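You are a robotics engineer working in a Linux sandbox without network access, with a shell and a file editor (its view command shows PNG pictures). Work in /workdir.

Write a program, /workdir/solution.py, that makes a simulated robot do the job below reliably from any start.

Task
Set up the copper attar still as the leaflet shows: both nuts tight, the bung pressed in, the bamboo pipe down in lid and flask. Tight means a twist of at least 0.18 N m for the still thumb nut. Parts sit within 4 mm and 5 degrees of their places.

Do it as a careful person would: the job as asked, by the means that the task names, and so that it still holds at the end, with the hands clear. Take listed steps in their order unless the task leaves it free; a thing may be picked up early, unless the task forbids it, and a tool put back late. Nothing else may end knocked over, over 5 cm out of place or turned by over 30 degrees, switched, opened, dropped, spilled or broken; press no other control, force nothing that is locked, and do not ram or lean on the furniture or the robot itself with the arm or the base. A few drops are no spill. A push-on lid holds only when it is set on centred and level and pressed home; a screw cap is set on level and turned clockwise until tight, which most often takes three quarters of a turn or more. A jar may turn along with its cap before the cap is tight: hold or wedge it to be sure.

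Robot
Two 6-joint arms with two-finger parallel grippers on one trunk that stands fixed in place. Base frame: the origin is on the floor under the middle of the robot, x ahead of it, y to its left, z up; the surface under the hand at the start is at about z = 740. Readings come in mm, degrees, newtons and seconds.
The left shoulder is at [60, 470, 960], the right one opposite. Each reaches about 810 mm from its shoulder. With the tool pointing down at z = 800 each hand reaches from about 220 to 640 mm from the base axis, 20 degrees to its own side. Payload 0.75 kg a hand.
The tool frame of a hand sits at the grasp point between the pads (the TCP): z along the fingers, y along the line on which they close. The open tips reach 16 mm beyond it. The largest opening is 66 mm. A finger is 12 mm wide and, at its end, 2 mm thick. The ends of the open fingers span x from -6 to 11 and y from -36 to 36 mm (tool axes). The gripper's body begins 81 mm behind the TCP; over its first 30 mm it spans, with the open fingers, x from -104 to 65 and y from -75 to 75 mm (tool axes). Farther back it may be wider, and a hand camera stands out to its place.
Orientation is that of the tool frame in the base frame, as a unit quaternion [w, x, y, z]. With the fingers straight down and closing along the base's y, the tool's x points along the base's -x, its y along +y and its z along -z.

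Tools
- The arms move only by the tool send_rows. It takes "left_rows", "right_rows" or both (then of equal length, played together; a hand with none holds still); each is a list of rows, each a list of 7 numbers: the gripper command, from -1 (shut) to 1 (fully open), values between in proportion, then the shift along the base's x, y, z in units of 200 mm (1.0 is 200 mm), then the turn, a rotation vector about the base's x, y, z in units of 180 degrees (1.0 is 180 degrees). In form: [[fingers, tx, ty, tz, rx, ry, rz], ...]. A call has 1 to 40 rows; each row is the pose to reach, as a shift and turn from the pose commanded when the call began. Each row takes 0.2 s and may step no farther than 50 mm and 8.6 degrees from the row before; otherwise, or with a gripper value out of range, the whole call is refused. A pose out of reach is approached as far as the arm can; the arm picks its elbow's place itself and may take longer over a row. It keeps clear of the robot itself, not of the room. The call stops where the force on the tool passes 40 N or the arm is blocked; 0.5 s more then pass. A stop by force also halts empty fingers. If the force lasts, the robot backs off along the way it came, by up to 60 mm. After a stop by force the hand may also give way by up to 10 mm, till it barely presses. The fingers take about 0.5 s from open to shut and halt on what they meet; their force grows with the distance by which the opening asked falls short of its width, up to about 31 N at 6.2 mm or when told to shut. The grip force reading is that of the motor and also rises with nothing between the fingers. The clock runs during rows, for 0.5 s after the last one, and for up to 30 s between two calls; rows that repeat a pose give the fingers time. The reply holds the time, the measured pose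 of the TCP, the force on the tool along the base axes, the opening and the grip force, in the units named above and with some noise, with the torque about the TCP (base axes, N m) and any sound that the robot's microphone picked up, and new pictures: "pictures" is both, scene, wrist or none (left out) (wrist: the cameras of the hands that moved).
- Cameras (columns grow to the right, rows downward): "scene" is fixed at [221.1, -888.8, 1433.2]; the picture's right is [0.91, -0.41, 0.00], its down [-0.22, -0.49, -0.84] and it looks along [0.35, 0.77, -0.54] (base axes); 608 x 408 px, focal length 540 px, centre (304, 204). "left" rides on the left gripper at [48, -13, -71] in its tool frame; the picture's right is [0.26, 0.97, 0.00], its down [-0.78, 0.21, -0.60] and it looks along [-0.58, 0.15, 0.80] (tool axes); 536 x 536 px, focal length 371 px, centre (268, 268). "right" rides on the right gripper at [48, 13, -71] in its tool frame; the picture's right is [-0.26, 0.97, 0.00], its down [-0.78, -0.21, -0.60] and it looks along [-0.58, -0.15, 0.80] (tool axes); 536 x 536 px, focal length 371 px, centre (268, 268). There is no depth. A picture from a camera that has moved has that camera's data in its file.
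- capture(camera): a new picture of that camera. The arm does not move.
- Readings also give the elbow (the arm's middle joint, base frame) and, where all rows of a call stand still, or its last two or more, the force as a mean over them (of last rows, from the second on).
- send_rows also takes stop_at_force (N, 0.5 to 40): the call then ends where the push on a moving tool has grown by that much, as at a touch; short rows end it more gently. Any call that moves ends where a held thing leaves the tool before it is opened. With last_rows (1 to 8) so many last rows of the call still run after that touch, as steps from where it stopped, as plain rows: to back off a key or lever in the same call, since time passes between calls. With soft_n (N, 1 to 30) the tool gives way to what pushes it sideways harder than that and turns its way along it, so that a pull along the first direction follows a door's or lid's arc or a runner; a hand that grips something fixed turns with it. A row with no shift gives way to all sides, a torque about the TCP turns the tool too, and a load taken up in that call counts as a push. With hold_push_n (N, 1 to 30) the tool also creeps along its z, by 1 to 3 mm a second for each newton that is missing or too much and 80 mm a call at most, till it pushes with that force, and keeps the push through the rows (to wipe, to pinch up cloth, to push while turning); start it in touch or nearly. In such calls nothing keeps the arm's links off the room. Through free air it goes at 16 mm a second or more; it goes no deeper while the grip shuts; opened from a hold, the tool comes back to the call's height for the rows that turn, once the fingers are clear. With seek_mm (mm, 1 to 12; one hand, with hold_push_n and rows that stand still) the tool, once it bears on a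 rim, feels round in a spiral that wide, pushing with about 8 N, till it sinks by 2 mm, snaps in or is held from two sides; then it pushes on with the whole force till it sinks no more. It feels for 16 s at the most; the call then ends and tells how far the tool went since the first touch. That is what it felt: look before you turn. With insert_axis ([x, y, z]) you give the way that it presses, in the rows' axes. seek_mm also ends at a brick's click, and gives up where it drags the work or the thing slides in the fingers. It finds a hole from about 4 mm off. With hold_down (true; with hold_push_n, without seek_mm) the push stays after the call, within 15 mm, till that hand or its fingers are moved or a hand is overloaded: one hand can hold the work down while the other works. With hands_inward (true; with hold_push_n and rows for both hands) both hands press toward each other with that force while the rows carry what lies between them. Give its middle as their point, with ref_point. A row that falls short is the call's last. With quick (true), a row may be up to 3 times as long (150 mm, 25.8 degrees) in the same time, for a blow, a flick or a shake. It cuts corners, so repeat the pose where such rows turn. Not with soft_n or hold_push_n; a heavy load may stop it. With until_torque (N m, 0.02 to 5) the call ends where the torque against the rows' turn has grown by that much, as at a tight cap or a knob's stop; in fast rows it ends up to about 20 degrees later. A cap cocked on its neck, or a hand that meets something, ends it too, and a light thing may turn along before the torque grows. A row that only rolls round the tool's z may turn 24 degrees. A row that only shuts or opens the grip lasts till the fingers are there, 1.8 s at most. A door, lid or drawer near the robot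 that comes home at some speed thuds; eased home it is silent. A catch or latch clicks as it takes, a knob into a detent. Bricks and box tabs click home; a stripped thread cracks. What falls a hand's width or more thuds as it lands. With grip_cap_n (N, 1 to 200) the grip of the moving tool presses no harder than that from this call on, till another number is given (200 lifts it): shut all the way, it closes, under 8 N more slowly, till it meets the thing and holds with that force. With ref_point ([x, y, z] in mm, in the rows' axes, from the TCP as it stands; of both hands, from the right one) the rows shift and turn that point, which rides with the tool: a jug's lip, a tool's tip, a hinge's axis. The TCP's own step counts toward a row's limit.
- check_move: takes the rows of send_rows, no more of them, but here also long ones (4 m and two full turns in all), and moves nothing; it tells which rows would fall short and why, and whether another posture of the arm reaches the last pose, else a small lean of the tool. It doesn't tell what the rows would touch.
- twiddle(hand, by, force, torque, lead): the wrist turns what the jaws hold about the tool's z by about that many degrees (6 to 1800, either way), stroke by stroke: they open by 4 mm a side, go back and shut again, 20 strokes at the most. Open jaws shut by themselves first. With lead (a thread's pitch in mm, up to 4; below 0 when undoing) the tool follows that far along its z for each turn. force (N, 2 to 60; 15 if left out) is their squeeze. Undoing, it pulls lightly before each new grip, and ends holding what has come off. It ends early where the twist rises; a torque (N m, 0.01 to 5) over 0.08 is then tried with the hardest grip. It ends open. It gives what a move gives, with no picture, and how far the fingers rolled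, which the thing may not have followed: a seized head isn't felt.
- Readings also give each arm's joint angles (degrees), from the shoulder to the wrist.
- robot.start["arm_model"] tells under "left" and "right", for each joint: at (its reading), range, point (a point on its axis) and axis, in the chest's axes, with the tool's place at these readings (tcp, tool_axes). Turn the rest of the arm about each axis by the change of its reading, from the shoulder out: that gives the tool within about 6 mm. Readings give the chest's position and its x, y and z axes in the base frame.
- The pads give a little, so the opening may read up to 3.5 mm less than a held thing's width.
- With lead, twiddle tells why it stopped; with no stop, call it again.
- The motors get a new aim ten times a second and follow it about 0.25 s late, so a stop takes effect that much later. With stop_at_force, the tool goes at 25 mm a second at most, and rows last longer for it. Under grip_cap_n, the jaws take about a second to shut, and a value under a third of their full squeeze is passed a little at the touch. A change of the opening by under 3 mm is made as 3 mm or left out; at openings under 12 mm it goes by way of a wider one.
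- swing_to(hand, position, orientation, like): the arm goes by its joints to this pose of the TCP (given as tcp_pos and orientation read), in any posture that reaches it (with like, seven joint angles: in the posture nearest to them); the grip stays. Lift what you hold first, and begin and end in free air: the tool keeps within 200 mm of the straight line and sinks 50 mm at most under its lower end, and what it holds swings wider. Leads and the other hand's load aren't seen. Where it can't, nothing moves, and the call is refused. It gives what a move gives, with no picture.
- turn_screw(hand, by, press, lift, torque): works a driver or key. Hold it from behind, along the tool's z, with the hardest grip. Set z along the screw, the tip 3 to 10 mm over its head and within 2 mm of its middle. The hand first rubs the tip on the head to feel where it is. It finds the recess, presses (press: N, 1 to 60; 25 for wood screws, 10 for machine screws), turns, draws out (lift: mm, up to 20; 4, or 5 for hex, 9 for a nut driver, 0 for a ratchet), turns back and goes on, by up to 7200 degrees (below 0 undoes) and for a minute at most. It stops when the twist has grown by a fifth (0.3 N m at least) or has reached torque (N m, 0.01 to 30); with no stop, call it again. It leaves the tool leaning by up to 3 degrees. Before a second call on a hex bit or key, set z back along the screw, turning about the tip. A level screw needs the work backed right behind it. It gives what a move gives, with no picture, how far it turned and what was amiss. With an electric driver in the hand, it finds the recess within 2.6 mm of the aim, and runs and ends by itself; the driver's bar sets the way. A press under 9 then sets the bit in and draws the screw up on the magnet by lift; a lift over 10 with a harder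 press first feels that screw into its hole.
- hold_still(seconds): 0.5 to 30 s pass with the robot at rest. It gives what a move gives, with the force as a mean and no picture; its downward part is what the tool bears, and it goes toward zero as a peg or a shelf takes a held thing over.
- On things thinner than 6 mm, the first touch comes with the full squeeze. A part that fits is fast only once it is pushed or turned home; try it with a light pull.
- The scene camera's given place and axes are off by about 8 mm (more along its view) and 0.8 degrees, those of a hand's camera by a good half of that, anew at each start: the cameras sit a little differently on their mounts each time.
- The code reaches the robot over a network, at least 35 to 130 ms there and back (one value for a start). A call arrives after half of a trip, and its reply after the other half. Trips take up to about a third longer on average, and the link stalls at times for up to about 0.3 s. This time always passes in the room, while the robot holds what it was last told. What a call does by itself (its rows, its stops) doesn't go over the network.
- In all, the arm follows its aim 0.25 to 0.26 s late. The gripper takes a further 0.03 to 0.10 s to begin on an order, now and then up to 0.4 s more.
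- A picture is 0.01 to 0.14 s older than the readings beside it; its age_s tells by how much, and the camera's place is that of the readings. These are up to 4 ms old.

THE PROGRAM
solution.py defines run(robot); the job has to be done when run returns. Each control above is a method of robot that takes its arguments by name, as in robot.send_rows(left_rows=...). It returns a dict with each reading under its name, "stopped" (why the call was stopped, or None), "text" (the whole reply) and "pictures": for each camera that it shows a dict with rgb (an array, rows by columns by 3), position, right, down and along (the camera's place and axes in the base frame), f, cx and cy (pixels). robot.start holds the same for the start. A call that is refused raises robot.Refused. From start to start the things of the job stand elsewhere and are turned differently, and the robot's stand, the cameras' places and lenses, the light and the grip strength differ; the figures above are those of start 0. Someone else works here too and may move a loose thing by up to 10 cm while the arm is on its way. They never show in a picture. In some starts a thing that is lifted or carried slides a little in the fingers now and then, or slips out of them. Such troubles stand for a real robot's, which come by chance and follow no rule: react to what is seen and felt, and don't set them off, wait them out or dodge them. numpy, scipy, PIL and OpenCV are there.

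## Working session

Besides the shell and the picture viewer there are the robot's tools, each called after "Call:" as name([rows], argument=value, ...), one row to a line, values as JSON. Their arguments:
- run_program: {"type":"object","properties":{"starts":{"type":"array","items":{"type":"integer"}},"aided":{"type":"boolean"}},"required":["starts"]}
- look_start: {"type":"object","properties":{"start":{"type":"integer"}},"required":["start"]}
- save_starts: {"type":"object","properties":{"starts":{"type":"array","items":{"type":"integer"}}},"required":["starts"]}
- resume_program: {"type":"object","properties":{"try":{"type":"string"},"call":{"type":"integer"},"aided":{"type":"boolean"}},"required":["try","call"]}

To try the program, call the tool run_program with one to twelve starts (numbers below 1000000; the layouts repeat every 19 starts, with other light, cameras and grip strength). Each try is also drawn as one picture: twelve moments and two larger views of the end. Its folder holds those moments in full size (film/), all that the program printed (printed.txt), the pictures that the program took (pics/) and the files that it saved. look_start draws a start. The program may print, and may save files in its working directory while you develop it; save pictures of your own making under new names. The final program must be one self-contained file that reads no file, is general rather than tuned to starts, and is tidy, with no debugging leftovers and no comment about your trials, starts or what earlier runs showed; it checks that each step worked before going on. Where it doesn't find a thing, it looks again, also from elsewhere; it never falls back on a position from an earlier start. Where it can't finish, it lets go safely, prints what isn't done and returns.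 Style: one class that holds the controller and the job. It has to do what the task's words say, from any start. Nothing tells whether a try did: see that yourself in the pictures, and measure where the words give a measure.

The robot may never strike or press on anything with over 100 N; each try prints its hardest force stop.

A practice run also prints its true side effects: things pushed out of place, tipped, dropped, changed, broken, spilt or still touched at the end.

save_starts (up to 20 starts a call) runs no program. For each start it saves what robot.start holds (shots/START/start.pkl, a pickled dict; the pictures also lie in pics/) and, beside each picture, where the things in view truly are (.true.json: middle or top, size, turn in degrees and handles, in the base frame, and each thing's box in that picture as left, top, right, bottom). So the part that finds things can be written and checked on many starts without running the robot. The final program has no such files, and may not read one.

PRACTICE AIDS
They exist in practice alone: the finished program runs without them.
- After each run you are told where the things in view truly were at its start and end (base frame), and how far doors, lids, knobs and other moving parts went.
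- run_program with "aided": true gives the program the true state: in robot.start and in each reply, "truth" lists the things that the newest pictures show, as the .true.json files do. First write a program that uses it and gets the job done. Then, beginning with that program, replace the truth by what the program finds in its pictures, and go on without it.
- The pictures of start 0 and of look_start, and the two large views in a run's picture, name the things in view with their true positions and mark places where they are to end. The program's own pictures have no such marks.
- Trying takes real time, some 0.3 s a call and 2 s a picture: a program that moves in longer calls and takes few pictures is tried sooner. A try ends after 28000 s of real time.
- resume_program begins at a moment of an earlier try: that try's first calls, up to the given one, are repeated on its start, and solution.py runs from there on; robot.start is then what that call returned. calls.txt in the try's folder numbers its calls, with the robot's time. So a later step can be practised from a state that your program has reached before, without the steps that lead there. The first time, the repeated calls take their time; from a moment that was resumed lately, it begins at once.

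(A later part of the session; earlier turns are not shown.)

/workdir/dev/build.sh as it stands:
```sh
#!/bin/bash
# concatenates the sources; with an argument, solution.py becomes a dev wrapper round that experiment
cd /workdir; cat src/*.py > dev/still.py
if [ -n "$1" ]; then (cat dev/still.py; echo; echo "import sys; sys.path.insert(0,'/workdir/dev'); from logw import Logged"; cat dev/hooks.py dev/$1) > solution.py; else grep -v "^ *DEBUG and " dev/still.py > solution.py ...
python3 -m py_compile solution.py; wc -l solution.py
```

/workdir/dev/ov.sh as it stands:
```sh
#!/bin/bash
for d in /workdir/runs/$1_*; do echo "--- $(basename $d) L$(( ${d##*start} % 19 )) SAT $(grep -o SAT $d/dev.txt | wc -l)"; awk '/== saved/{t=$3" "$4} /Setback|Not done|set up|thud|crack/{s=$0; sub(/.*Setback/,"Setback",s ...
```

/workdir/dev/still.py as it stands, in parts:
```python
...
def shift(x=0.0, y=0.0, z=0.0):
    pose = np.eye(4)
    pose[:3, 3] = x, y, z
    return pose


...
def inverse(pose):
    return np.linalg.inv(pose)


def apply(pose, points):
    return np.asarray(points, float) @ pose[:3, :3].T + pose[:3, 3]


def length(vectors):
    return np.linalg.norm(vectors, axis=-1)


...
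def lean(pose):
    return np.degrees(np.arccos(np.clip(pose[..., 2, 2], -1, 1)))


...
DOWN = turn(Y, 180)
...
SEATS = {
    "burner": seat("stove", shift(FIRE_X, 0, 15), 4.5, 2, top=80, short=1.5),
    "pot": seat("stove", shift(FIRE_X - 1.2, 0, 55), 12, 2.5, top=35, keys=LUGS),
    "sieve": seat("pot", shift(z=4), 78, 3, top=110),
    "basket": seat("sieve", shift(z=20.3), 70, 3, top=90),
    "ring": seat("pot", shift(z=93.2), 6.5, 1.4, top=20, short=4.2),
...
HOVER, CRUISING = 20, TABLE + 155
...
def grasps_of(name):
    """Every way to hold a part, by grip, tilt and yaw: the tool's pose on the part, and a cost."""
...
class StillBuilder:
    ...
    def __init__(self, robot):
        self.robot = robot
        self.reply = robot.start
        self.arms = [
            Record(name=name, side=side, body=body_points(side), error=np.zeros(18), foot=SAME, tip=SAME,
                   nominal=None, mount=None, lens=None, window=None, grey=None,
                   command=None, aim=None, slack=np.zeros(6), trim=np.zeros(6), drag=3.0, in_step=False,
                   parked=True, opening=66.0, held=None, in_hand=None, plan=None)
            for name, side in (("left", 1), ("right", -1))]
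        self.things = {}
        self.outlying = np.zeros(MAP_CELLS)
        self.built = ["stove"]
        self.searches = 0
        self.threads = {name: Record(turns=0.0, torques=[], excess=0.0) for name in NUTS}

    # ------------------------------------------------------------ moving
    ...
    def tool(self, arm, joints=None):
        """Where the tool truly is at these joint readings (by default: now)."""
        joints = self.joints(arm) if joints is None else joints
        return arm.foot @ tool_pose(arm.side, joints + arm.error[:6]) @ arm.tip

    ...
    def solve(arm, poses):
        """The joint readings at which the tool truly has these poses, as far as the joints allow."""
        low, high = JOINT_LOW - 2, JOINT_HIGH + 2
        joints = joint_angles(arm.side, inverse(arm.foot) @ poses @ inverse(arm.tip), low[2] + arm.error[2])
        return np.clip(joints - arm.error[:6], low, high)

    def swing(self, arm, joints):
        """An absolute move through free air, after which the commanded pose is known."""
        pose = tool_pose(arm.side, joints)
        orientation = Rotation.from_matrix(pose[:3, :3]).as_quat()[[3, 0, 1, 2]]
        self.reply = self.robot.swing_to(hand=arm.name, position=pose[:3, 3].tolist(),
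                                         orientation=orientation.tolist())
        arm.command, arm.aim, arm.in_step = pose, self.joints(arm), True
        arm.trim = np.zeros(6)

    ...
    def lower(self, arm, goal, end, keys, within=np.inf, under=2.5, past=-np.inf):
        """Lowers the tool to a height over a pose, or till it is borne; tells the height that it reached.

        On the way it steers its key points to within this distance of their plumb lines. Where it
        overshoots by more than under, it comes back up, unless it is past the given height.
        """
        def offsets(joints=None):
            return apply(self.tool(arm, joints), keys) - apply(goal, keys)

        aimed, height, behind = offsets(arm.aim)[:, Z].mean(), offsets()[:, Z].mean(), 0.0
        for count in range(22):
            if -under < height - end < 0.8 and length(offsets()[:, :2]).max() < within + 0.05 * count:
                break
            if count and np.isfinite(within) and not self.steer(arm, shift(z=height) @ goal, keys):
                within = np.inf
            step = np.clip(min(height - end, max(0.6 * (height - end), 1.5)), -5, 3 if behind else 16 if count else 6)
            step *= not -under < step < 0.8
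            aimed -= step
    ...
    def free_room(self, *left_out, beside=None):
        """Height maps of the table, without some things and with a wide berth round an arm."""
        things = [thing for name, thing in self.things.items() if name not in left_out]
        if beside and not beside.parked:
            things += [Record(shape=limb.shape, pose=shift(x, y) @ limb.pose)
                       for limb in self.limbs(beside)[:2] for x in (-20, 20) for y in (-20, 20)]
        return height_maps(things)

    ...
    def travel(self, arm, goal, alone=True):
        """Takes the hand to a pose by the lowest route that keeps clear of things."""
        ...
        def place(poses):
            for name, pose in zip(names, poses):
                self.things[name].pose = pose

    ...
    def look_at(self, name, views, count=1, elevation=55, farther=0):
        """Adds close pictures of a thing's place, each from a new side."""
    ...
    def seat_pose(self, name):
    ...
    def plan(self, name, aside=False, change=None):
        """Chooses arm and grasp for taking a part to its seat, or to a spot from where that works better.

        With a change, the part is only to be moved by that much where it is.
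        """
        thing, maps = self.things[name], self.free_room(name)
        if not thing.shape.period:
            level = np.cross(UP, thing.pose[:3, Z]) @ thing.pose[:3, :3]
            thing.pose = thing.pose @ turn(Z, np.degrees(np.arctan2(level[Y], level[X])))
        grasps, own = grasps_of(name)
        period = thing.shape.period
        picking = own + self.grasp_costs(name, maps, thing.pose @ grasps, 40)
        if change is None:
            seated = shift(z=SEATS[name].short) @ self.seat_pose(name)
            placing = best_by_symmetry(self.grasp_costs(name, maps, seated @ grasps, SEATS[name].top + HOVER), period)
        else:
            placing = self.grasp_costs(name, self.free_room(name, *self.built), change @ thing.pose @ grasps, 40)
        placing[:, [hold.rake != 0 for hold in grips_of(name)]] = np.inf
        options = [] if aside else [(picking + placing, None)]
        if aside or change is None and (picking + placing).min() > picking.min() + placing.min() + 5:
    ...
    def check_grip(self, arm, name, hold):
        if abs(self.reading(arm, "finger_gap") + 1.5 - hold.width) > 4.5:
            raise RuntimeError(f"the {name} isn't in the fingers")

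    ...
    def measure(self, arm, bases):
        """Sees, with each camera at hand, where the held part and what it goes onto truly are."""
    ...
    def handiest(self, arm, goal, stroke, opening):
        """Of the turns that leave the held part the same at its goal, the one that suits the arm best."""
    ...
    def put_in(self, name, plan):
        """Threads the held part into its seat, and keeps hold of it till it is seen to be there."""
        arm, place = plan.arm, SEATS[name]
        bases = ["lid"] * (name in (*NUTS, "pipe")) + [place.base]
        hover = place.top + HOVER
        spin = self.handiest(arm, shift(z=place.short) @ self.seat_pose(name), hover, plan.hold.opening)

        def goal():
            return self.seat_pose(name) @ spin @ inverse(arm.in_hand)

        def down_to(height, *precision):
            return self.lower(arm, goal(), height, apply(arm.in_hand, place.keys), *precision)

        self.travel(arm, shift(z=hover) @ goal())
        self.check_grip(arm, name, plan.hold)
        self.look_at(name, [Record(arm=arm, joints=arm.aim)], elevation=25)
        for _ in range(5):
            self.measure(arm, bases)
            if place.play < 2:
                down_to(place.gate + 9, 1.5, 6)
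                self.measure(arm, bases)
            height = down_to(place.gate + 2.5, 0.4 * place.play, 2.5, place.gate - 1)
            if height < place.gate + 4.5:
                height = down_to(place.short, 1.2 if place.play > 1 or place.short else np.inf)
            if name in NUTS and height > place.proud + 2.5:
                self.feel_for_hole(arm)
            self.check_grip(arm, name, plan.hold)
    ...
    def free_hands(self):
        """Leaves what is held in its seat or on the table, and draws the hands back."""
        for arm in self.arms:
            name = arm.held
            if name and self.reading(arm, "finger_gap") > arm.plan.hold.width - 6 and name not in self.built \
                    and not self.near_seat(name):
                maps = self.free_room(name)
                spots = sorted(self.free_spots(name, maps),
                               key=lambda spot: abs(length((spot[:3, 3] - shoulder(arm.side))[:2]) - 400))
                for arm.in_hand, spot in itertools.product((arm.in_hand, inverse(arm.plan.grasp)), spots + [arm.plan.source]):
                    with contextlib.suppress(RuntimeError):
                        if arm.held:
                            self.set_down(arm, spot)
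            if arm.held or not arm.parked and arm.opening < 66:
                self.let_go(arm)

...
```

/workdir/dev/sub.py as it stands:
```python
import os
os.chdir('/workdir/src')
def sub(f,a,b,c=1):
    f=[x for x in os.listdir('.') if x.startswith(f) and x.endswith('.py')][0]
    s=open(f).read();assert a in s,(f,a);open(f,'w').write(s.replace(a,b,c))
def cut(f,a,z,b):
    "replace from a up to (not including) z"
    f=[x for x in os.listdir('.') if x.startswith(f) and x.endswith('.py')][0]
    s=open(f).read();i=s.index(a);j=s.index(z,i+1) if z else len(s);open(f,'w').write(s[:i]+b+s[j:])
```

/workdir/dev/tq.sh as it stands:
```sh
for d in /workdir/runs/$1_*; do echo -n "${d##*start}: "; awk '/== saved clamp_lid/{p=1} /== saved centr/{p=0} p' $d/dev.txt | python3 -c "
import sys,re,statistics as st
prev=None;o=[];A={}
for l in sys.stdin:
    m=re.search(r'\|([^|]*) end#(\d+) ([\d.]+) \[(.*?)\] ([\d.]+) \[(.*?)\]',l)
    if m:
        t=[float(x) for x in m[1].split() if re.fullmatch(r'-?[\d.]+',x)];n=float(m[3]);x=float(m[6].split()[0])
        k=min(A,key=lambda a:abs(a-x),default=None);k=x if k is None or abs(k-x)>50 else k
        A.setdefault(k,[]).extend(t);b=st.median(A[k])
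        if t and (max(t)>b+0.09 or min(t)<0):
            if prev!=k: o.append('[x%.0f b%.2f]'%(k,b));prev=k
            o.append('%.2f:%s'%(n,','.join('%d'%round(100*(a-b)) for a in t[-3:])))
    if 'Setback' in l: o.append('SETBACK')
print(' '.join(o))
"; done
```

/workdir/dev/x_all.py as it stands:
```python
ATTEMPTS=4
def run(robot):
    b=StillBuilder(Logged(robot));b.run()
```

```bash
cd /workdir; awk '/== saved insta_flask/{p=1} /== saved insta_bung/{p=0} p' runs/052_start100/dev.txt | cut -c1-420; echo ------; awk '/== saved insta_pot/{p=1} /== saved insta_sieve/{p=0} p' runs/052_start72/dev.txt | cut -c1-420; bash dev/ov.sh 052
```

```text
== saved insta_flask call 874 t=1668 cpu 168
  misfit 349.5 z-18.5 t0.0
 plan flask right cost 7.2 tilt 34 w 29.5 at (570,-368,740) lean 0 
  confirm#876 0.81 34.6/2.5 19.2/1.2 10.0/0.4 6.8/1.7 6.1/0.7 |  confirm#882 0.91 3.0/0.6 2.6/0.7 0.4/0.5 |  gap 30.1
  tub [0.76, 0.71]  flask [0.14, 0.85]  hold#897 (2.5,0.3,-0.1,-0.4,28.9,1.9)
 61.7/82.4 33.3/76.3 6.6/76.9 SAT [ 0.2  3.7 -0.8  0.1 -2.8  0.1] 8.6/80.4Setback: the right hand is held off its way.
 22.2/0.6 10.5/0.5 6.2/0.8 4.1/0.6 3.2/1.1 | 1.4/0.4 0.9/1.3!5 |  flask [0.16, 0.25, 0.81]  close#928 flask True 0.87
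  misfit 370.1 z-18.2 t0.1
 plan flask right cost 7.2 tilt 34 w 29.5 at (528,-386,740) lean 0 
  confirm#930 0.93 34.6/3.6 18.1/0.4 11.2/0.5 8.2/1.2 6.4/0.3 |  confirm#936 0.94 2.7/0.2 0.0/0.8 |  gap 29.9
  tub [0.67, 0.64]  flask [0.24, 0.28, 0.83]  hold#950 (3.5,-0.5,0.5,-3.1,27.2,7.6)
 69.1/77.9 60.8/63.0!14 |  tub [0.91, 0.87]  flask [0.55, 0.87]  hold#956 (2.9,-0.2,0.1,-3.7,22.3,7.1)
  misfit 73.4 z61.3 t2.4
  tub [0.74, 0.72]  flask [0.41, 0.79]  hold#959 (3.4,-0.1,-0.7,-4.8,28.3,14.1)
 61.3/71.0!8 |  tub [0.9, 0.85]  flask [0.84, 0.88]  hold#963 (3.0,-0.3,-0.7,-8.0,25.3,18.8)
  misfit 77.6 z61.1 t1.3
  tub [0.87, 0.84]  flask [0.71, 0.8]  hold#966 (3.3,-0.4,-1.2,-4.4,28.7,11.1)
 38.7/78.8 11.3/74.7 -0.2/69.8 | -6.1/62.9!3 -6.6/64.1 SAT [ 0.   3.2  0.3  0.2 -2.6  0. ] -2.3/74.4 |  tub [0.8, 0.76]  flask [0.22, 0.84]  hold#976 (1.5,-0.2,-1.7,-7.7,-0.6,12.2)
  misfit 127.0 z12.4 t30.5
  tub [0.84, 0.84]  flask [0.84, 0.82]  hold#979 (1.1,-0.3,-1.7,-7.7,-0.8,12.2)
 89.5/3.0 |  tub [0.78, 0.79]  flask [0.91, 0.91]  hold#983 (1.5,-0.2,-1.6,-8.0,-0.9,11.6)
  misfit 3.1 z89.8 t0.8
  tub [0.83, 0.81]  flask [0.93, 0.9]  hold#986 (1.6,-0.2,-1.5,-8.1,-1.0,11.4)
 77.3/2.4 63.6/0.5 55.4/2.4 48.5/1.5 28.0/1.1 17.7/0.5 13.5/0.2 10.2/0.1 9.7/0.3 | 3.1/0.5 1.3/1.0 0.8/1.1 |  tub [0.9, 0.85]  flask [0.92, 0.9]  hold#1000 (1.3,-0.3,-1.6,-7.9,-1.1,11.9)
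  misfit 1.1 z0.6 t0.6
  tub [0.82, 0.8]  flask [0.9, 0.87]  misfit 0.7 z0.4 t0.2
  inspect#1009 0.90 True

------
== saved insta_pot call 225 t=453 cpu 70
  misfit 356.2 z-55.0 t0.1
 plan pot left cost 51.2 tilt 1 w 15 at (545,270,740) lean 0 via(446,400)
  confirm#230 0.74 31.9/0.3 17.7/0.0 10.3/0.4 9.2/0.5 7.1/0.2 5.9/0.2 |  confirm#237 0.80 1.7/0.4 0.6/0.6 |  gap 14.7
  pot [0.6, 0.83]  hold#243 (1.1,1.4,-1.5,-7.8,-4.5,-2.2)
 18.6/2.5 9.9/0.6 4.9/1.0 3.8/0.5 3.8/0.2 3.7/0.1 | 2.2/2.6 1.3/3.6!3 | plan pot left cost 46.2 tilt 41 w 15 at (446,400,740) lean 0 
  confirm#260 0.82 30.8/0.5 17.3/0.5 10.6/0.6 7.6/0.6 6.6/0.7 |  confirm#266 0.84 2.4/1.0 0.3/0.6 |  gap 16.6
  stove [0.8, 0.76]  pot [0.44, 0.84]  hold#278 (-0.4,0.7,0.2,-2.5,-5.4,7.0)
 25.7/11.3 23.9/7.2 19.1/4.9 20.0/3.9 19.4/1.2 12.4/4.3 11.4/4.3 18.3/5.5 13.1/1.6 12.0/1.4 13.9/4.3 21.2/2.5 11.7/2.9 11.9/3.1 12.6/3.6 12.5/3.5 14.2/4.0 12.5/2.5 15.7/2.9 16.4/1.8 12.6/1.6 | 9.7/3.4 9.8/3.4 6.6/5.0 6.4/5.3 6.2/5.1 3.3/5.6!5 2.9/5.3!2 2.8/5.3!2 |  stove [0.86, 0.89]  pot [0.51, 0.83]  hold#309 (-3.0,0.5,1.7,1.3,-0.7,7.4)
  misfit 4.5 z6.8 t4.7
  stove [0.87, 0.87]  pot [0.36, 0.84]  hold#312 (-4.2,0.5,1.0,-1.1,-13.2,9.3)
 37.1/33.1 |  stove [0.81, 0.78]  pot [0.53, 0.85]  hold#315 (-4.5,0.0,0.4,-0.2,-17.3,7.4)
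  misfit 28.3 z39.2 t4.6
  stove [0.81, 0.77]  pot [0.86, 0.84]  hold#318 (-4.8,-0.0,0.1,-0.5,-18.0,8.1)
 40.6/49.4 40.4/45.7!3 |  stove [0.79, 0.78]  pot [0.87, 0.87]  hold#322 (-5.1,-0.1,0.1,-0.2,-15.9,8.9)
  misfit 48.8 z40.1 t0.9
  stove [0.8, 0.77]  pot [0.82, 0.85]  hold#325 (-5.4,0.4,-0.6,-0.3,-18.9,8.3)
 40.9/50.7 41.3/46.0!9 |  stove [0.77, 0.73]  pot [0.54, 0.85]  hold#329 (-5.7,0.5,-0.7,-1.2,-14.8,10.9)
  misfit 53.4 z39.6 t3.0
  stove [0.8, 0.78]  pot [0.46, 0.84]  hold#332 (-6.7,0.1,-1.5,0.2,-20.2,8.8)
 41.2/53.0!4 |  stove [0.82, 0.82]  pot [0.86, 0.86]  hold#335 (-6.5,0.1,-1.3,-0.3,-18.9,9.9)
  misfit 55.6 z39.8 t0.4
Setback: the pot doesn't go into its seat.
 19.0/2.0 9.2/1.2 8.0/1.2 6.9/1.3 5.8/2.3 3.3/0.8 | -0.2/0.5 -2.1/1.0!2 -2.6/1.3!2 -2.7/1.3!7 -2.7/1.3!8 |  pot [0.8, 0.78]  close#362 pot True 0.81
  misfit 553.8 z-55.9 t0.7
 plan pot left cost 60.6 tilt 46 w 15 at (448,399,740) lean 0 
  confirm#366 0.81 29.9/1.7 16.4/0.8 11.7/0.4 8.2/0.4 5.6/1.5 |  confirm#372 0.88 2.1/3.2 0.7/0.8 |  gap 16.8
  stove [0.82, 0.79]  pot [0.52, 0.86]  hold#384 (1.2,1.0,0.4,-1.2,-5.1,4.5)
 31.4/6.1 23.9/2.6 12.6/2.6 12.6/2.5 13.6/0.6 | 9.4/1.0 4.2/1.4 1.2/0.9 1.1/1.4 3.4/0.7 3.4/0.7 4.2/1.6 1.7/2.3 0.2/3.1 0.3/3.2 -0.7/1.5 |  stove [0.91, 0.9]  pot [0.9, 0.88]  hold#402 (1.2,1.0,0.3,-0.9,-6.2,3.6)
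  misfit 3.2 z0.2 t1.4
  stove [0.92, 0.86]  pot [0.89, 0.85]  misfit 2.8 z0.1 t0.2
  inspect#412 0.88 True

--- 052_start100 L5 SAT 4
insta_flask call: Setback: the right hand is held off its way.
insta_pipe call: The still is set up.
--- 052_start103 L8 SAT 1
insta_nut 1: Setback: the left arm stopped: stopped in row 10 (left hand): the held thing left the tool; the commanded pose is now the measured
clamp_lid call: Setback: the left arm stopped: stopped in row 4 (left hand): the held thing left the tool; the commanded pose is now the measured 
insta_pipe call: The still is set up.
--- 052_start106 L11 SAT 1
clamp_lid call: Setback: the left arm stopped: stopped in row 13 (left hand): the held thing left the tool; the commanded pose is now the measured
insta_pipe call: The still is set up.
--- 052_start108 L13 SAT 0
insta_lid call: Setback: the lid isn't where it was.
insta_pipe call: The still is set up.
--- 052_start110 L15 SAT 0
insta_tub call: Setback: the right arm stopped: stopped in row 10 (right hand): the held thing left the tool; the commanded pose is now the measur
insta_pipe call: The still is set up.
--- 052_start72 L15 SAT 3
insta_burner call: Setback: the left arm stopped: stopped in row 15 (left hand): the held thing left the tool; the commanded pose is now the measured
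insta_pot call: Setback: the pot doesn't go into its seat.
insta_flask call: Setback: the left arm stopped: stopped in row 9 (left hand): the held thing left the tool; the commanded pose is now the measured 
insta_pipe call: The still is set up.
--- 052_start96 L1 SAT 1
insta_basket call: Setback: the basket isn't where it was.
insta_pipe call: The still is set up.
--- 052_start97 L2 SAT 0
insta_lid call: Setback: the left arm stopped: stopped in row 7 (left hand): the held thing left the tool; the commanded pose is now the measured 
insta_nut 2: Setback: the left arm stopped: stopped in row 6 (left hand): the held thing left the tool; the commanded pose is now the measured 
insta_pipe call: The still is set up.
--- 052_start99 L4 SAT 0
insta_pipe call: The still is set up.
```

```bash
cd /workdir/dev; cat > ed.py <<'EOF'
from sub import *
sub('f_','''        self.searches = 0
''','''        self.searches = 0
        self.failed_tilts = {name: [] for name in SEATS}
''')
sub('f_','''    def swing(self, arm, joints):''','''    def reaches(self, arm, pose, within):
        return length((self.tool(arm, self.solve(arm, pose)) - pose)[:3, 3]) < within

    def swing(self, arm, joints):''')
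sub('f_','''        aimed, height, behind = offsets(arm.aim)''','''        if not self.reaches(arm, shift(z=end) @ goal, 15):
            raise RuntimeError(f"the {arm.name} hand can't come straight down")
        aimed, height, behind = offsets(arm.aim)''')
sub('h_','''        grasps, own = grasps_of(name)
        period''','''        grasps, own = grasps_of(name)
        own += sum(5 * (abs(lean(grasps @ DOWN) - tilt) < 8) for tilt in self.failed_tilts[name])
        period''')
cut('h_','''        hover = place.top + HOVER
''','''            if place.play < 2:''','''        hover, spin = place.top + HOVER, None

        def goal():
            return self.seat_pose(name) @ spin @ inverse(arm.in_hand)

        def in_reach():
            return spin is not None and all(self.reaches(arm, shift(z=z) @ goal(), 8) for z in (place.short, place.gate))

        def down_to(height, *precision):
            return self.lower(arm, goal(), height, apply(arm.in_hand, place.keys), *precision)

        for _ in range(6):
            if not in_reach():
                spin = self.handiest(arm, shift(z=place.short) @ self.seat_pose(name), hover, plan.hold.opening)
                self.travel(arm, shift(z=hover) @ goal())
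                self.check_grip(arm, name, plan.hold)
                self.look_at(name, [Record(arm=arm, joints=arm.aim)], elevation=25)
            self.measure(arm, bases)
            if not in_reach():
                continue
''')
sub('i_','''                maps = self.free_room(name)
                spots = sorted(''','''                self.failed_tilts[name].append(lean(arm.plan.grasp @ DOWN))
                maps = self.free_room(name)
                spots = sorted(''')
EOF
python3 ed.py; cd ..; sed -n '/def put_in/,/def inspect/p' src/h_*.py
```

```text
    def put_in(self, name, plan):
        """Threads the held part into its seat, and keeps hold of it till it is seen to be there."""
        arm, place = plan.arm, SEATS[name]
        bases = ["lid"] * (name in (*NUTS, "pipe")) + [place.base]
        hover, spin = place.top + HOVER, None

        def goal():
            return self.seat_pose(name) @ spin @ inverse(arm.in_hand)

        def in_reach():
            return spin is not None and all(self.reaches(arm, shift(z=z) @ goal(), 8) for z in (place.short, place.gate))

        def down_to(height, *precision):
            return self.lower(arm, goal(), height, apply(arm.in_hand, place.keys), *precision)

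        for _ in range(6):
            if not in_reach():
                spin = self.handiest(arm, shift(z=place.short) @ self.seat_pose(name), hover, plan.hold.opening)
                self.travel(arm, shift(z=hover) @ goal())
                self.check_grip(arm, name, plan.hold)
                self.look_at(name, [Record(arm=arm, joints=arm.aim)], elevation=25)
            self.measure(arm, bases)
            if not in_reach():
                continue
            if place.play < 2:
                down_to(place.gate + 9, 1.5, 6)
                self.measure(arm, bases)
            height = down_to(place.gate + 2.5, 0.4 * place.play, 2.5, place.gate - 1)
            if height < place.gate + 4.5:
                height = down_to(place.short, 1.2 if place.play > 1 or place.short else np.inf)
            if name in NUTS and height > place.proud + 2.5:
                self.feel_for_hole(arm)
            self.check_grip(arm, name, plan.hold)
            self.measure(arm, bases)
            if self.sits(name, max(place.proud, place.short)):
                return
            self.rise(arm, hover - self.misfit(name)[1] + 4, 5)
            arm.trim = np.zeros(6)
            if not arm.in_step:
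                self.travel(arm, shift(z=hover) @ goal(), alone=False)
        raise RuntimeError(f"the {name} doesn't go into its seat")

    def inspect(self, name, proud):
```

```bash
cd /workdir; cat src/b_*.py src/c_*.py
```

```text
# ---------------------------------------------------------------- the parts

COPPER, WOOD, YELLOW, PINK, BLUE, PALE, GREY, ANY = (1 << bit for bit in range(8))
UNSEEN, STEEL = 0, PALE | GREY
EDGE_STEP = 1.5
THIN = 4.0


def spaced(extent):
    """Fractions that put points along an edge of this extent."""
    count = max(1, int(extent / EDGE_STEP))
    return (np.arange(count)[:, None] + 0.5) / count


def edge_rows(points, tangent, face_a, face_b):
    return np.stack(np.broadcast_arrays(points, tangent, face_a, face_b), axis=1)


def turned(colour, profile, at=SAME):
    """A body of revolution; its (r, z) profile runs out along the bottom and up the outside."""
    starts = np.array(profile, float)
    ends = np.roll(starts, -1, axis=0)
    along, extent = unit(ends - starts), length(ends - starts)
    faces = np.c_[along[:, 1], -along[:, 0]]
    edges, flanks = [], []
    for i, (radius, height) in enumerate(starts):
        under_thin_plate = faces[i - 1, 1] < -0.9 and faces[i, 0] > 0.99 and extent[i] < THIN
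        if radius > 0 and not under_thin_plate:
            angle = 2 * np.pi * spaced(2 * np.pi * radius)
            out = np.c_[np.cos(angle), np.sin(angle), 0 * angle]
            sides = (out * face[0] + UP * face[1] for face in faces[[i - 1, i]])
            edges.append(edge_rows(out * radius + UP * height, np.cross(UP, out), *sides))
        if faces[i, 0] > 0.05:
            points = starts[i] + spaced(extent[i]) * (ends[i] - starts[i])
            flanks += [np.r_[point, faces[i]] for point in points]
    walls = [(a, b) for a, b in zip(starts, ends) if a[0] + b[0] > 0]
    return Record(colour=colour, at=at, edges=np.vstack(edges), flanks=np.array(flanks), walls=walls)


def tube(colour, inner, outer, bottom, top, at=SAME):
    return turned(colour, [(inner, bottom), (outer, bottom), (outer, top), (inner, top)], at)


def block(colour, x, y, z, at=SAME):
    bounds, axes, edges = np.sort(np.array([x, y, z], float)), np.eye(3), []
    size = bounds[:, 1] - bounds[:, 0]
    for axis, i, j in itertools.product(range(3), (0, 1), (0, 1)):
        u, v = (axis + 1) % 3, (axis + 2) % 3
        points = bounds[:, 0] + size * (spaced(size[axis]) * axes[axis] + i * axes[u] + j * axes[v])
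        if size[Z] >= THIN or points[0, Z] > bounds[Z, 1] - 0.01:
            edges.append(edge_rows(points, axes[axis], axes[u] * (2 * i - 1), axes[v] * (2 * j - 1)))
    return Record(colour=colour, at=at, edges=np.vstack(edges), walls=None, bounds=bounds)


def solid(period, *pieces):
    """A part made of pieces; it looks the same after a turn by period (0: any turn)."""
    edges = np.vstack([p.edges @ p.at[:3, :3].T + np.outer([1, 0, 0, 0], p.at[:3, 3]) for p in pieces])
    colours = np.concatenate([np.full(len(p.edges), p.colour, np.uint8) for p in pieces])
    points = edges[:, 0]
    middle = (points.min(axis=0) + points.max(axis=0)) / 2
    return Record(period=period, pieces=pieces, edges=edges, colours=colours, points=points,
                  sharp=(edges[:, 2] * edges[:, 3]).sum(axis=1) < 0.65,
                  middle=middle, radius=length(points - middle).max())


def cane(start, end, cut_off=False):
    """A length of bamboo between two (x, z) points, with round ends unless its start is cut off."""
    run = np.subtract(end, start)
    cap = np.array([(0, -8), (4, -6.9), (6.9, -4), (8, 0)])
    profile = np.vstack([[(0, 0), (8, 0)] if cut_off else cap, cap[::-1] * (1, -1) + (0, length(run))])
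    return turned(YELLOW, profile, shift(start[0], 0, start[1]) @ turn(Y, np.degrees(np.arctan2(*run))))


PLATE, FIRE_X, TUB_X, STUD_Y, LEG_X = 14.0, -85.0, 90.0, 73.0, 87.5
BOTH = (1, -1)
SHAPES = dict(
    stove=solid(
        360, block(ANY, (-170, 170), (-85, 85), (0, 14)),
        turned(COPPER, [(63.8, 14), (76, 14), (76, 93), (73.8, 95), (65.2, 95), (63.5, 93)], shift(FIRE_X)),
        tube(ANY, 24, 27.5, 14, 19.3, shift(FIRE_X)), tube(COPPER, 53.8, 59.8, 14, 20.7, shift(TUB_X))),
    leaflet=solid(
        360, block(PALE, (-210, 210), (0, 299), (-2, 0), shift(0, -96, 1) @ turn(X, 62))),
    pot=solid(
        180, turned(COPPER, [(0, 0), (36, 0), (48.6, 8.8), (56.8, 21), (59.4, 38), (58.3, 54), (54.3, 69.6),
                             (48.4, 83), (48.4, 90), (62, 90), (62, 93.2), (48.7, 93.2), (48.9, 99.6),
                             (46, 99.6), (46, 82), (55, 54), (54, 21), (33, 3), (0, 3)]),
        *(tube(STEEL, 0, 3, 93.2, 121, shift(y=s * STUD_Y)) for s in BOTH),
        *(block(YELLOW, (-11, 11), (61 * s, 84 * s), (90, 93.2)) for s in BOTH),
        *(block(YELLOW | WOOD | COPPER, (-10, 10), (58 * s, 82 * s), (29.1, 33)) for s in BOTH)),
    lid=solid(
        180, turned(COPPER, [(10.5, 0), (62, 0), (62, 3), (46.8, 3), (41, 12.9), (27, 24.6), (13, 29.2),
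                             (13, 52), (10.5, 52)]),
        *(block(YELLOW, (-11, 11), (61 * s, 85.5 * s), (0, 3)) for s in BOTH),
        *(tube(YELLOW, 0, 4, 2.9, 3.05, shift(y=s * STUD_Y)) for s in BOTH)),
    tub=solid(0, turned(BLUE, [(0, 0), (51.4, 0), (60, 64), (56.7, 64), (48.7, 4), (30, 4), (30, 10.5),
                               (27, 10.5), (27, 4), (0, 4)])),
    flask=solid(0, turned(COPPER, [(0, 0), (24.2, 0), (24.5, 9.3), (35.1, 21), (40.7, 36.3), (41, 49.7),
                                   (35.4, 66.8), (14.7, 87.6), (14.7, 120.8), (16.5, 122), (16.7, 125.2),
                                   (11.5, 125.2), (11.5, 20), (0, 20)])),
    basket=solid(
        0, tube(YELLOW | WOOD | PINK, 37.6, 40, 0, 42), tube(YELLOW | WOOD, 6.1, 9.5, 0, 60),
        tube(PINK, 9.5, 37.6, 33, 36)),
    ring=solid(0, turned(PALE, [(52.5, 0), (58.7, 0), (61, 2.3), (61, 5.7), (58.7, 8), (52.5, 8),
                                (50.2, 5.7), (50.2, 2.3)])),
    rack=solid(
        360, block(WOOD, (-110, 110), (-25, 25), (0, 10)),
        block(WOOD, (-18, 18), (-18, 18), (10, 84), shift(-LEG_X)),
        block(WOOD, (-18, 18), (-18, 18), (10, 27.5), shift(LEG_X))),
    pipe=solid(
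        360, cane((-LEG_X, 56), (-LEG_X, 98), True), cane((-LEG_X, 98), (-77.5, 106.1)),
        cane((-77.5, 106.1), (80, 77)), cane((80, 77), (LEG_X, 68)), cane((LEG_X, 0), (LEG_X, 68), True)),
    sieve=solid(
        0, tube(UNSEEN, 0, 30, 0, 18), tube(STEEL, 0, 42.2, 18, 20.3),
        turned(STEEL, [(0, 20.3), (4.8, 20.3), (4.8, 85), (2.3, 91), (0, 91)])),
    holder=solid(
        180, block(WOOD, (-50, 50), (-22, 22), (0, 12)),
        *(tube(ANY, 0, 2, 12, 20, shift(28 * s)) for s in BOTH)),
    burner=solid(
        0, turned(YELLOW, [(0, 0), (21.5, 0), (22, 16.6), (8.8, 20.8), (8.8, 29.5), (0, 29.5)]),
        tube(ANY, 0, 3.1, 29.5, 34)),
    bung=solid(0, turned(WOOD, [(8.8, 0), (10.8, 0), (11.4, 12), (17, 12), (17, 24), (10.6, 24), (8.8, 21.3)])),
    nut=solid(0, turned(YELLOW, [(2.9, 0), (6.2, 0), (6.2, 6.6), (12.4, 6.6), (12.4, 16), (2.9, 16)])))


def shape_of(name):
    return SHAPES[name.split()[0]]


def resting(shape, attitude):
    """The pose in which a part with this attitude touches a level surface, with its middle over the origin."""
    return shift(*-apply(attitude, shape.middle)[:2], -apply(attitude, shape.points)[:, Z].min()) @ attitude


def tipped_attitudes(shape):
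    """The ways in which a part can lie on the table when it doesn't stand upright."""
    hull = cv2.convexHull(shape.points[:, 1:].astype(np.float32))
    corners = cv2.approxPolyDP(hull, shape.radius / 20, True)[:, 0]
    attitudes = []
    for side in np.roll(corners, -1, axis=0) - corners:
        angle = np.degrees(np.arctan2(side[1], side[0])) % 360
        if length(side) > 0.6 * shape.radius and 20 < angle < (340 if shape.period == 360 else 190):
            headings = turn(Z, [0] if shape.period == 360 else [0, 180] if shape.period else np.arange(0, 360, 15))
            attitudes += list(headings @ resting(shape, turn(X, -angle)))
    return attitudes


def wall_distances(walls, origin, ray):
    """For each wall of a turned piece, how far the rays go till they cross it (nan: never)."""
    rr, ro, oo = ((a[:, :2] * b[:, :2]).sum(axis=1) for a, b in ((ray, ray), (ray, origin), (origin, origin)))
    for (r0, z0), (r1, z1) in walls:
        if z0 == z1:
            way = (z0 - origin[:, Z]) / ray[:, Z]
            square = oo + 2 * way * ro + way * way * rr
            yield np.where((square - r0 * r0) * (square - r1 * r1) < 0, way, np.nan)
            continue
        slope = (r1 - r0) / (z1 - z0)
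        radius, growth = r0 + slope * (origin[:, Z] - z0), slope * ray[:, Z]
        a, b, c = rr - growth ** 2, ro - radius * growth, oo - radius ** 2
        root = np.sqrt(b * b - a * c)
        for way in ((-b - root) / a, (-b + root) / a):
            height = origin[:, Z] + way * ray[:, Z]
            yield np.where((height - z0) * (height - z1) < 0, way, np.nan)


def first_hit(thing, origins, rays, skin=0.4):
    """How far unit rays go till they meet a thing."""
    ways = np.full(len(origins), np.inf)
    to_middle = apply(thing.pose, thing.shape.middle) - origins
    ahead = np.maximum((to_middle * rays).sum(axis=1), 0)
    near = np.flatnonzero(length(to_middle) ** 2 - ahead ** 2 < thing.shape.radius ** 2)
    for piece in thing.shape.pieces if len(near) else ():
        frame = thing.pose @ piece.at
        origin, ray = (origins[near] - frame[:3, 3]) @ frame[:3, :3], rays[near] @ frame[:3, :3]
        with np.errstate(all="ignore"):
            if piece.walls:
                hits = np.array(list(wall_distances(piece.walls, origin, ray)))
            else:
                slabs = (piece.bounds.T[:, None] - origin) / ray
                hits = np.array([slabs.min(axis=0).max(axis=1), slabs.max(axis=0).min(axis=1)])
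                hits[:, ~(hits[0] < hits[1])] = np.nan
            ways[near] = np.minimum(ways[near], np.where(hits > skin, hits, np.inf).min(axis=0))
    return ways


def outline(shape, eye):
    """The edges that show from an eye: points, tangents, outward directions, colours, silhouette flags."""
    points, tangents, face_a, face_b = shape.edges.transpose(1, 0, 2)
    front_a, front_b = ((face * (eye - points)).sum(axis=1) > 0 for face in (face_a, face_b))
    rim = front_a != front_b
    keep = (rim | (shape.sharp & front_a)) & (shape.colours != UNSEEN)
    found = [(points[keep], tangents[keep], (face_a + face_b)[keep], shape.colours[keep], rim[keep])]
    for piece, side in itertools.product(shape.pieces, BOTH):
        if not piece.walls or piece.colour == UNSEEN:
            continue
        local = apply(inverse(piece.at), eye)
        r, z, out_r, out_z = piece.flanks.T
        cosine = (r + out_z * (z - local[Z]) / out_r) / max(length(local[:2]), 1e-6)
        keep = abs(cosine) < 0.97
        angle = np.arctan2(local[Y], local[X]) + side * np.arccos(np.clip(cosine, -1, 1))
        radial = np.c_[np.cos(angle), np.sin(angle)]
        at, along, out = (np.c_[radial * a[:, None], b][keep] @ piece.at[:3, :3].T
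                          for a, b in ((r, z), (-out_z, out_r), (out_r, out_z)))
        found.append((at + piece.at[:3, 3], along, out,
                      np.full(len(at), piece.colour, np.uint8), np.ones(len(at), bool)))
    return [np.concatenate(column) for column in zip(*found)]


# ---------------------------------------------------------------- pictures

# Cross-sections of a finger: z, then its extent in x and, from the pad outward, in y.
FINGER = ((16, -2, 8, 0, 2), (-20, -14.7, 15.4, 3.5, 17.7), (-34, -19.6, 23, 4.9, 27), (-50, -24, 23, 6.5, 32))
FINGER_EDGES = (((7.93, 1.96, 16), (0.206, 0.435, -1), np.arange(2, 30, 1.0)),
                ((-1.92, 0, 16), (-0.352, 0.098, -1), np.arange(2, 48, 1.5)),
                ((-1.92, 0, 16), (1, 0, 0), np.arange(1.5, 9, 1.0)))
# The map of the table on which things are searched for.
VOTE_CELL, VOTE_PAD = 4.0, 70
VOTE_CORNER, VOTE_CELLS = np.array([140.0, -720.0]), (200, 360)


def camera_pose(picture):
    pose = shift(*picture["position"])
    axes = np.c_[picture["right"], picture["down"], picture["along"]]
    pose[:3, :3] = Rotation.from_matrix(axes).as_matrix()
    return pose


def project(lens, points):
    return points[..., :2] / np.maximum(points[..., 2:], 1) * lens[0] + lens[1:]


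def edge_normals(lens, points, tangents):
    along = unit(project(lens, points + 0.1 * tangents) - project(lens, points))
    return np.c_[-along[:, 1], along[:, 0]]


def sample(image, pixels, mode=cv2.INTER_NEAREST):
    return cv2.remap(image, pixels.astype(np.float32), None, mode)


def table_grey(samples):
    """The table's colour under a camera's cast, from samples of which most show it."""
    tints = unit(samples.astype(float))
    grey = np.median(samples, axis=0)
    for _ in range(3):
        apart = length(tints - unit(grey))
        grey = np.median(samples[apart <= np.median(apart)], axis=0)
    return grey


def colour_flags(rgb, grey):
    """The colour names that fit each pixel, with the table's grey as the reference."""
    balanced = (rgb / grey).astype(np.float32)
    balanced = np.where(rgb > 247, balanced.max(axis=2, keepdims=True), balanced)  # overexposed channels
    hue, saturation, value = cv2.split(cv2.cvtColor(cv2.GaussianBlur(balanced, (0, 0), 0.8), cv2.COLOR_RGB2HSV))
    flags = np.full(hue.shape, ANY, np.uint8)
    for flag, low, high, least in ((COPPER, 4, 28, 0.35), (WOOD, 24, 38, 0.28), (YELLOW, 35, 62, 0.28),
                                   (PINK, -45, 4, 0.25), (BLUE, 190, 240, 0.35)):
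        flags[((hue - low) % 360 < high - low) & (saturation > least) & (value > 0.22)] |= flag
    flags[(saturation < 0.22) & (value > 1.25)] |= PALE
    flags[(saturation < 0.22) & (value <= 1.25)] |= GREY
    flags[(rgb[..., 0] > 247) & (rgb[..., 1] > 235)] |= YELLOW  # brass glints white
    return flags


def with_reflections(colours):
    """Brass and steel take on the colour of the copper and clay beside them; copper mirrors anything at its rim."""
    return np.select([colours == COPPER, colours & (YELLOW | PALE) > 0], [colours | ANY, colours | WOOD | COPPER], colours)


def telling(colours):
    """Those of the colours that stand out from the table."""
    return colours - (colours & GREY)


def edge_distances(view, colours):
    """For eight directions, how far each pixel is from an edge that faces that way beside these colours."""
    dx, dy = (cv2.Sobel(view.image, cv2.CV_32F, *order) for order in ((1, 0), (0, 1)))
    edges = cv2.Canny(dx.astype(np.int16), dy.astype(np.int16), 14, 28, L2gradient=True) > 0
    edges &= cv2.dilate(view.flags & with_reflections(colours), np.ones((5, 5), np.uint8)) > 0
    doubled = np.arctan2(2 * (dx * dy).sum(axis=2), (dx * dx - dy * dy).sum(axis=2))
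    return np.array([cv2.distanceTransform(np.uint8(~edges | (np.cos(doubled - k * np.pi / 4) < 0.75)), cv2.DIST_L2, 3)
                     for k in range(8)])


def find_edges(image, pixels, normals, reach, least, flags=None, colours=None):
    """Along each normal, the offset of the likeliest edge, and whether there is one."""
    steps = np.arange(-reach - 3, reach + 3.01, 0.5)
    lines = pixels[:, None] + normals[:, None] * steps[:, None]
    aside = 1.5 * np.c_[normals[:, 1], -normals[:, 0]][:, None]
    profile = sum(sample(image, lines + k * aside, cv2.INTER_LINEAR) for k in (-1, 0, 1)) / 3
    slope = length(profile[:, 6:-4] - profile[:, 4:-6])
    before, here, after, steps = slope[:, :-2], slope[:, 1:-1], slope[:, 2:], steps[6:-6]
    peak = (here >= before) & (here > after) & (here > least)
    if flags is not None:
        tinted = (sample(flags, lines) & with_reflections(colours)[:, None]) > 0
        peak &= tinted[:, 2:-10] | tinted[:, 10:-2]
    score = peak * np.minimum(here, 40) ** 0.7 * np.exp(-0.5 * (steps / (0.55 * reach)) ** 2)
    best = np.arange(len(score)), score.argmax(axis=1)
    between = (before - after)[best] / np.minimum((before - 2 * here + after)[best], -1e-6)
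    return np.where(peak[best], steps[best[1]] + between / 4, 0), peak[best]


def contrast(inside, outside, colours):
    """+1 where a colour ends at an outline, -1 where it begins, 0 where that can't be seen."""
    known = (inside > 0) & (outside > 0)
    return (((inside & colours) > 0).astype(np.int8) - ((outside & colours) > 0)) * known


def best_shift(flags, seen, reach):
    """The shift in the picture that lays a silhouette on its colours, and how well it lies."""
    use = np.flatnonzero(seen.rim & (seen.colours != ANY))
    if len(use) < 8:
        return np.zeros(2), 0.0
    use = use[::1 + len(use) // 70]
    steps = np.linspace(-reach, reach, 1 + 2 * min(int(reach), 18))
    shifts = np.stack(np.meshgrid(steps, steps), axis=-1).reshape(-1, 2)
    pixels, score = seen.pixels[use, None] + shifts, 0
    for width in (2, 3 + reach / 15):
        across = width * seen.normals[use, None]
        sides = sample(flags, pixels - across), sample(flags, pixels + across)
        score = score + contrast(*sides, telling(seen.colours[use, None])).mean(axis=0) / 2
    return shifts[score.argmax()], score.max()


def colour_layer(views, cameras, colour, height):
    """A padded map of a level plane: in what share of the pictures each spot shows a colour."""
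    corner = VOTE_CORNER - VOTE_CELL * VOTE_PAD
    plane = np.array([[0, VOTE_CELL, corner[X]], [VOTE_CELL, 0, corner[Y]], [0, 0, height], [0, 0, 1]])
    rows, columns = np.add(VOTE_CELLS, 2 * VOTE_PAD)
    votes, voters = np.zeros((2, rows, columns), np.uint8)
    for view, camera in zip(views, cameras):
        focal, across, down = view.lens
        warp = np.array([[focal, 0, across], [0, focal, down], [0, 0, 1]]) @ camera[:3] @ plane
        flags = cv2.warpPerspective(view.flags, warp, (columns, rows), flags=cv2.WARP_INVERSE_MAP)
        flags *= warp[2, 0] * np.arange(columns) > -warp[2, 1] * np.arange(rows)[:, None] - warp[2, 2]
        votes += (flags & colour) > 0
        voters += flags > 0
    return votes / (voters + np.float32(0.7))


def plan_marks(shape, pose):
    """Along a thing's silhouette from above: colour, height, and the map cells just in and outside."""
    points, _, outward, colours, rim = outline(shape, apply(inverse(pose), UP * 5000))
    points, outward = apply(pose, points), unit((outward @ pose[:3, :3].T)[:, :2])
    use = np.flatnonzero(rim & (colours != ANY))
    use = use[::1 + len(use) // 150]
    beside = np.c_[points[use, :2] + 3 * outward[use], np.full(len(use), -50)]
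    upward = np.broadcast_to(unit(UP + 1e-4), beside.shape)
    coloured = Record(**{**vars(shape), "pieces": [piece for piece in shape.pieces if piece.colour != ANY]})
    use = use[np.isinf(first_hit(Record(shape=coloured, pose=pose), beside, upward))]
    inside, outside = (np.round((points[use, :2] + way * outward[use]) / VOTE_CELL).astype(int) + VOTE_PAD
                       for way in (-3, 6))
    return list(zip(telling(colours[use]), np.round(points[use, Z] / 8) * 8, inside, outside))


def robust_step(slopes, offsets, weights, state, tolerance):
    """A least-squares step that ignores stray offsets and keeps the state near zero."""
    step = np.zeros(len(state))
    for width in (4 * tolerance, 2 * tolerance, tolerance, tolerance):
        weighted = slopes.T * (weights / (1 + ((offsets - slopes @ step) / width) ** 2))
        step = np.linalg.solve(weighted @ slopes + np.eye(len(state)), weighted @ offsets - state)
    return step


def finger_mask(mount, view):
    mask = np.zeros(view.rgb.shape[:2], np.uint8)
    for side, sections in itertools.product(BOTH, zip(FINGER, FINGER[1:])):
        corners = [(x, side * (y + view.gap / 2), z) for z, x0, x1, y0, y1 in sections
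                   for x in (x0, x1) for y in (y0, y1)]
        pixels = project(view.lens, apply(inverse(mount), corners))
        cv2.fillConvexPoly(mask, cv2.convexHull(pixels.round().astype(np.int32)), 1)
    return cv2.dilate(mask, np.ones((11, 11), np.uint8)) > 0


def fit_mount(views, nominal):
    """Where a camera sits on its hand, from the fingers' edges; also the share of edges that fit."""
    lens, error = views[0].lens, np.zeros(6)

    def from_tool(six):
        return inverse(nominal @ motion(six))

    def misfit(six, points, targets, normals):
        across = ((project(lens, apply(from_tool(six), points)) - targets) * normals).sum(axis=1)
        return np.r_[across, six[:3] / 4, six[3:] / 0.4]

    for reach in (70, 40, 20, 10, 5, 3):
        matches, tried = [], 0
        for view in views:
            image = np.maximum(view.rgb, 60 if reach > 3 else 0).astype(np.float32)
            image = np.pad(cv2.GaussianBlur(image, (0, 0), 0.7), ((80, 80), (80, 80), (0, 0)), "edge")
            for side, (start, along, steps) in itertools.product(BOTH, FINGER_EDGES):
                points = (start + np.outer(steps, along) + (0, view.gap / 2, 0)) * (1, side, 1)
                local = apply(from_tool(error), points)
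                pixels, normals = project(lens, local), edge_normals(lens, local, local[1] - local[0])
                offsets, found = find_edges(image, pixels + 80, normals, reach, 25)
                inside = (pixels > 2).all(axis=1) & (pixels < len(view.rgb) - 3).all(axis=1)
                matches.append([a[found & inside] for a in (points, pixels + normals * offsets[:, None], normals)])
                tried += inside.sum()
        matches = [np.vstack(column) for column in zip(*matches)]
        result = least_squares(misfit, error, loss="soft_l1", f_scale=max(0.5, reach / 8), args=matches)
        error = result.x
    return nominal @ motion(error), (abs(result.fun[:-6]) < 0.7).sum() / tried
```

```bash
cd /workdir; grep -l "truth" runs/*/dev.txt runs/*/printed.txt 2>/dev/null | head; grep -h "truth" runs/*/dev.txt | tail -5 | cut -c1-400; bash dev/tq.sh 052; grep "saved clamp\|saved centr" runs/052_start110/dev.txt
```

```text
runs/022_start0/dev.txt
runs/023_start0/dev.txt
runs/024_start0/dev.txt
runs/026_start0/dev.txt
runs/027_start0/dev.txt
runs/030_start0/dev.txt
runs/031_start0/dev.txt
runs/036_start0/dev.txt
runs/037_start0/dev.txt
runs/038_start0/dev.txt
  stove [0.88, 0.85]  lid [0.89, 0.86]  tub [0.39, 0.78]  flask [0.68, 0.84]  truth [('lid', '(552,89,923)', 86.0, 0), ('tub', '(541,-84,787)', -117.0, 0), ('flask', '(541,-84,821)', -116.0, 0), ('bung', '(541,-84,884)', -8.0, 0)]
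  stove [0.92, 0.89]  lid [0.94, 0.92]  tub [0.87, 0.82]  flask [0.89, 0.87]  truth [('lid', '(552,89,923)', 86.0, 0), ('tub', '(541,-85,787)', -118.0, 0), ('flask', '(542,-84,821)', -117.0, 0), ('bung', '(542,-84,884)', -9.0, 0)]
  stove [0.87, 0.85]  lid [0.87, 0.84]  tub [0.81, 0.8]  flask [0.86, 0.85]  truth [('lid', '(552,89,923)', 86.0, 0), ('tub', '(542,-86,787)', -120.0, 0), ('flask', '(543,-86,821)', -116.0, 0), ('bung', '(543,-86,884)', -8.0, 0)]
  stove [0.88, 0.85]  lid [0.9, 0.88]  tub [0.45, 0.7]  flask [0.43, 0.85]  truth [('lid', '(552,89,923)', 86.0, 0), ('tub', '(544,-83,787)', -119.0, 0), ('flask', '(545,-81,821)', -119.0, 0), ('bung', '(545,-81,884)', -11.0, 0)]
  confirm#11 0.74 34.6/3.4 18.4/3.0 11.2/0.8 7.6/0.2 5.7/0.2 |  confirm#17 0.53 2.4/0.4 -0.9/2.0 -1.9/1.6 -1.9/0.8 | 0.0/3.6 0.0/3.6 -0.1/3.2 -0.4/2.7 -0.5/2.4 -0.6/2.3 -0.7/2.2 -0.7/2.1 -0.5/2.2 -0.7/2.3 -0.5/1.6 -0.5/1.6 -0.7/1.9 -0.8/1.8 -0.8/1.8 -0.6/1.6 -0.6/1.6 -0.3/1.6 0.4/1.7 0.3/1.7 0.3/1.8 0.4/1.5 |  stove [0.87, 0.84]  lid [0.89, 0.86]  tub [0.85, 0.81]  flask [0.87, 0.84]  truth [('lid
100: [x650 b0.13] 6.13:7,10,17 6.17:26 6.21:22 [x508 b0.13] 5.99:0,4,14 6.03:19 6.07:20 6.15:11,28 6.19:31
103: [x578 b0.10] 6.47:1,5,15 6.56:-4,18 SETBACK 6.68:25 6.72:33 [x436 b0.12] 5.99:11,10,16 6.03:20 6.07:20 6.11:16 6.19:12,33 6.24:30
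106: SETBACK [x508 b0.10] 5.86:0,10,16 5.90:27 5.94:20 [x369 b0.11] 6.01:1,6,16 6.06:17 6.10:14 6.18:2,24 6.22:36
108: [x542 b0.12] 6.24:4,7,15 6.28:27 6.32:24 [x397 b0.12] 5.97:3,12,17 6.06:4,26 6.10:32
110: [x613 b0.12] 6.19:-2,17 6.24:14 6.28:21 6.32:19 6.36:20 6.40:21 6.44:19 6.49:21 [x469 b0.11] 6.03:9,5,15 6.07:26 6.11:14 6.19:6,33 6.24:28
72: [x614 b0.12] 6.22:5,13,19 6.26:14 6.35:12,28 6.43:4,23 6.51:11,30 6.63:12,11,27 6.67:20 6.71:28 [x473 b0.12] 5.93:7,9,15 5.97:15 6.06:-3,20 6.10:35
96: [x621 b0.11] 6.13:0,-3,14 6.17:26 6.21:30 [x483 b0.11] 5.94:-3,9,14 5.99:20 6.03:24 6.07:27
97: [x488 b0.09] 6.07:2,3,16 6.11:30 [x347 b0.10] 6.03:8,12,26 6.07:15 6.11:23 6.15:30
99: [x571 b0.11] 6.11:4,6,15 6.15:26 6.19:25 [x431 b0.11] 6.01:13,12,18 6.06:35
== saved clamp_lid call 645 t=1189 cpu 163
== saved centr_pot call 1081 t=2072 cpu 188
```

```bash
cd /workdir; bash dev/build.sh x_all.py; cd dev; timeout 500 python3 fake.py 2>&1 | tail -5
```

```text
2120 solution.py
install pipe
The still is set up.
nudge tub
nudge lid
1000
```

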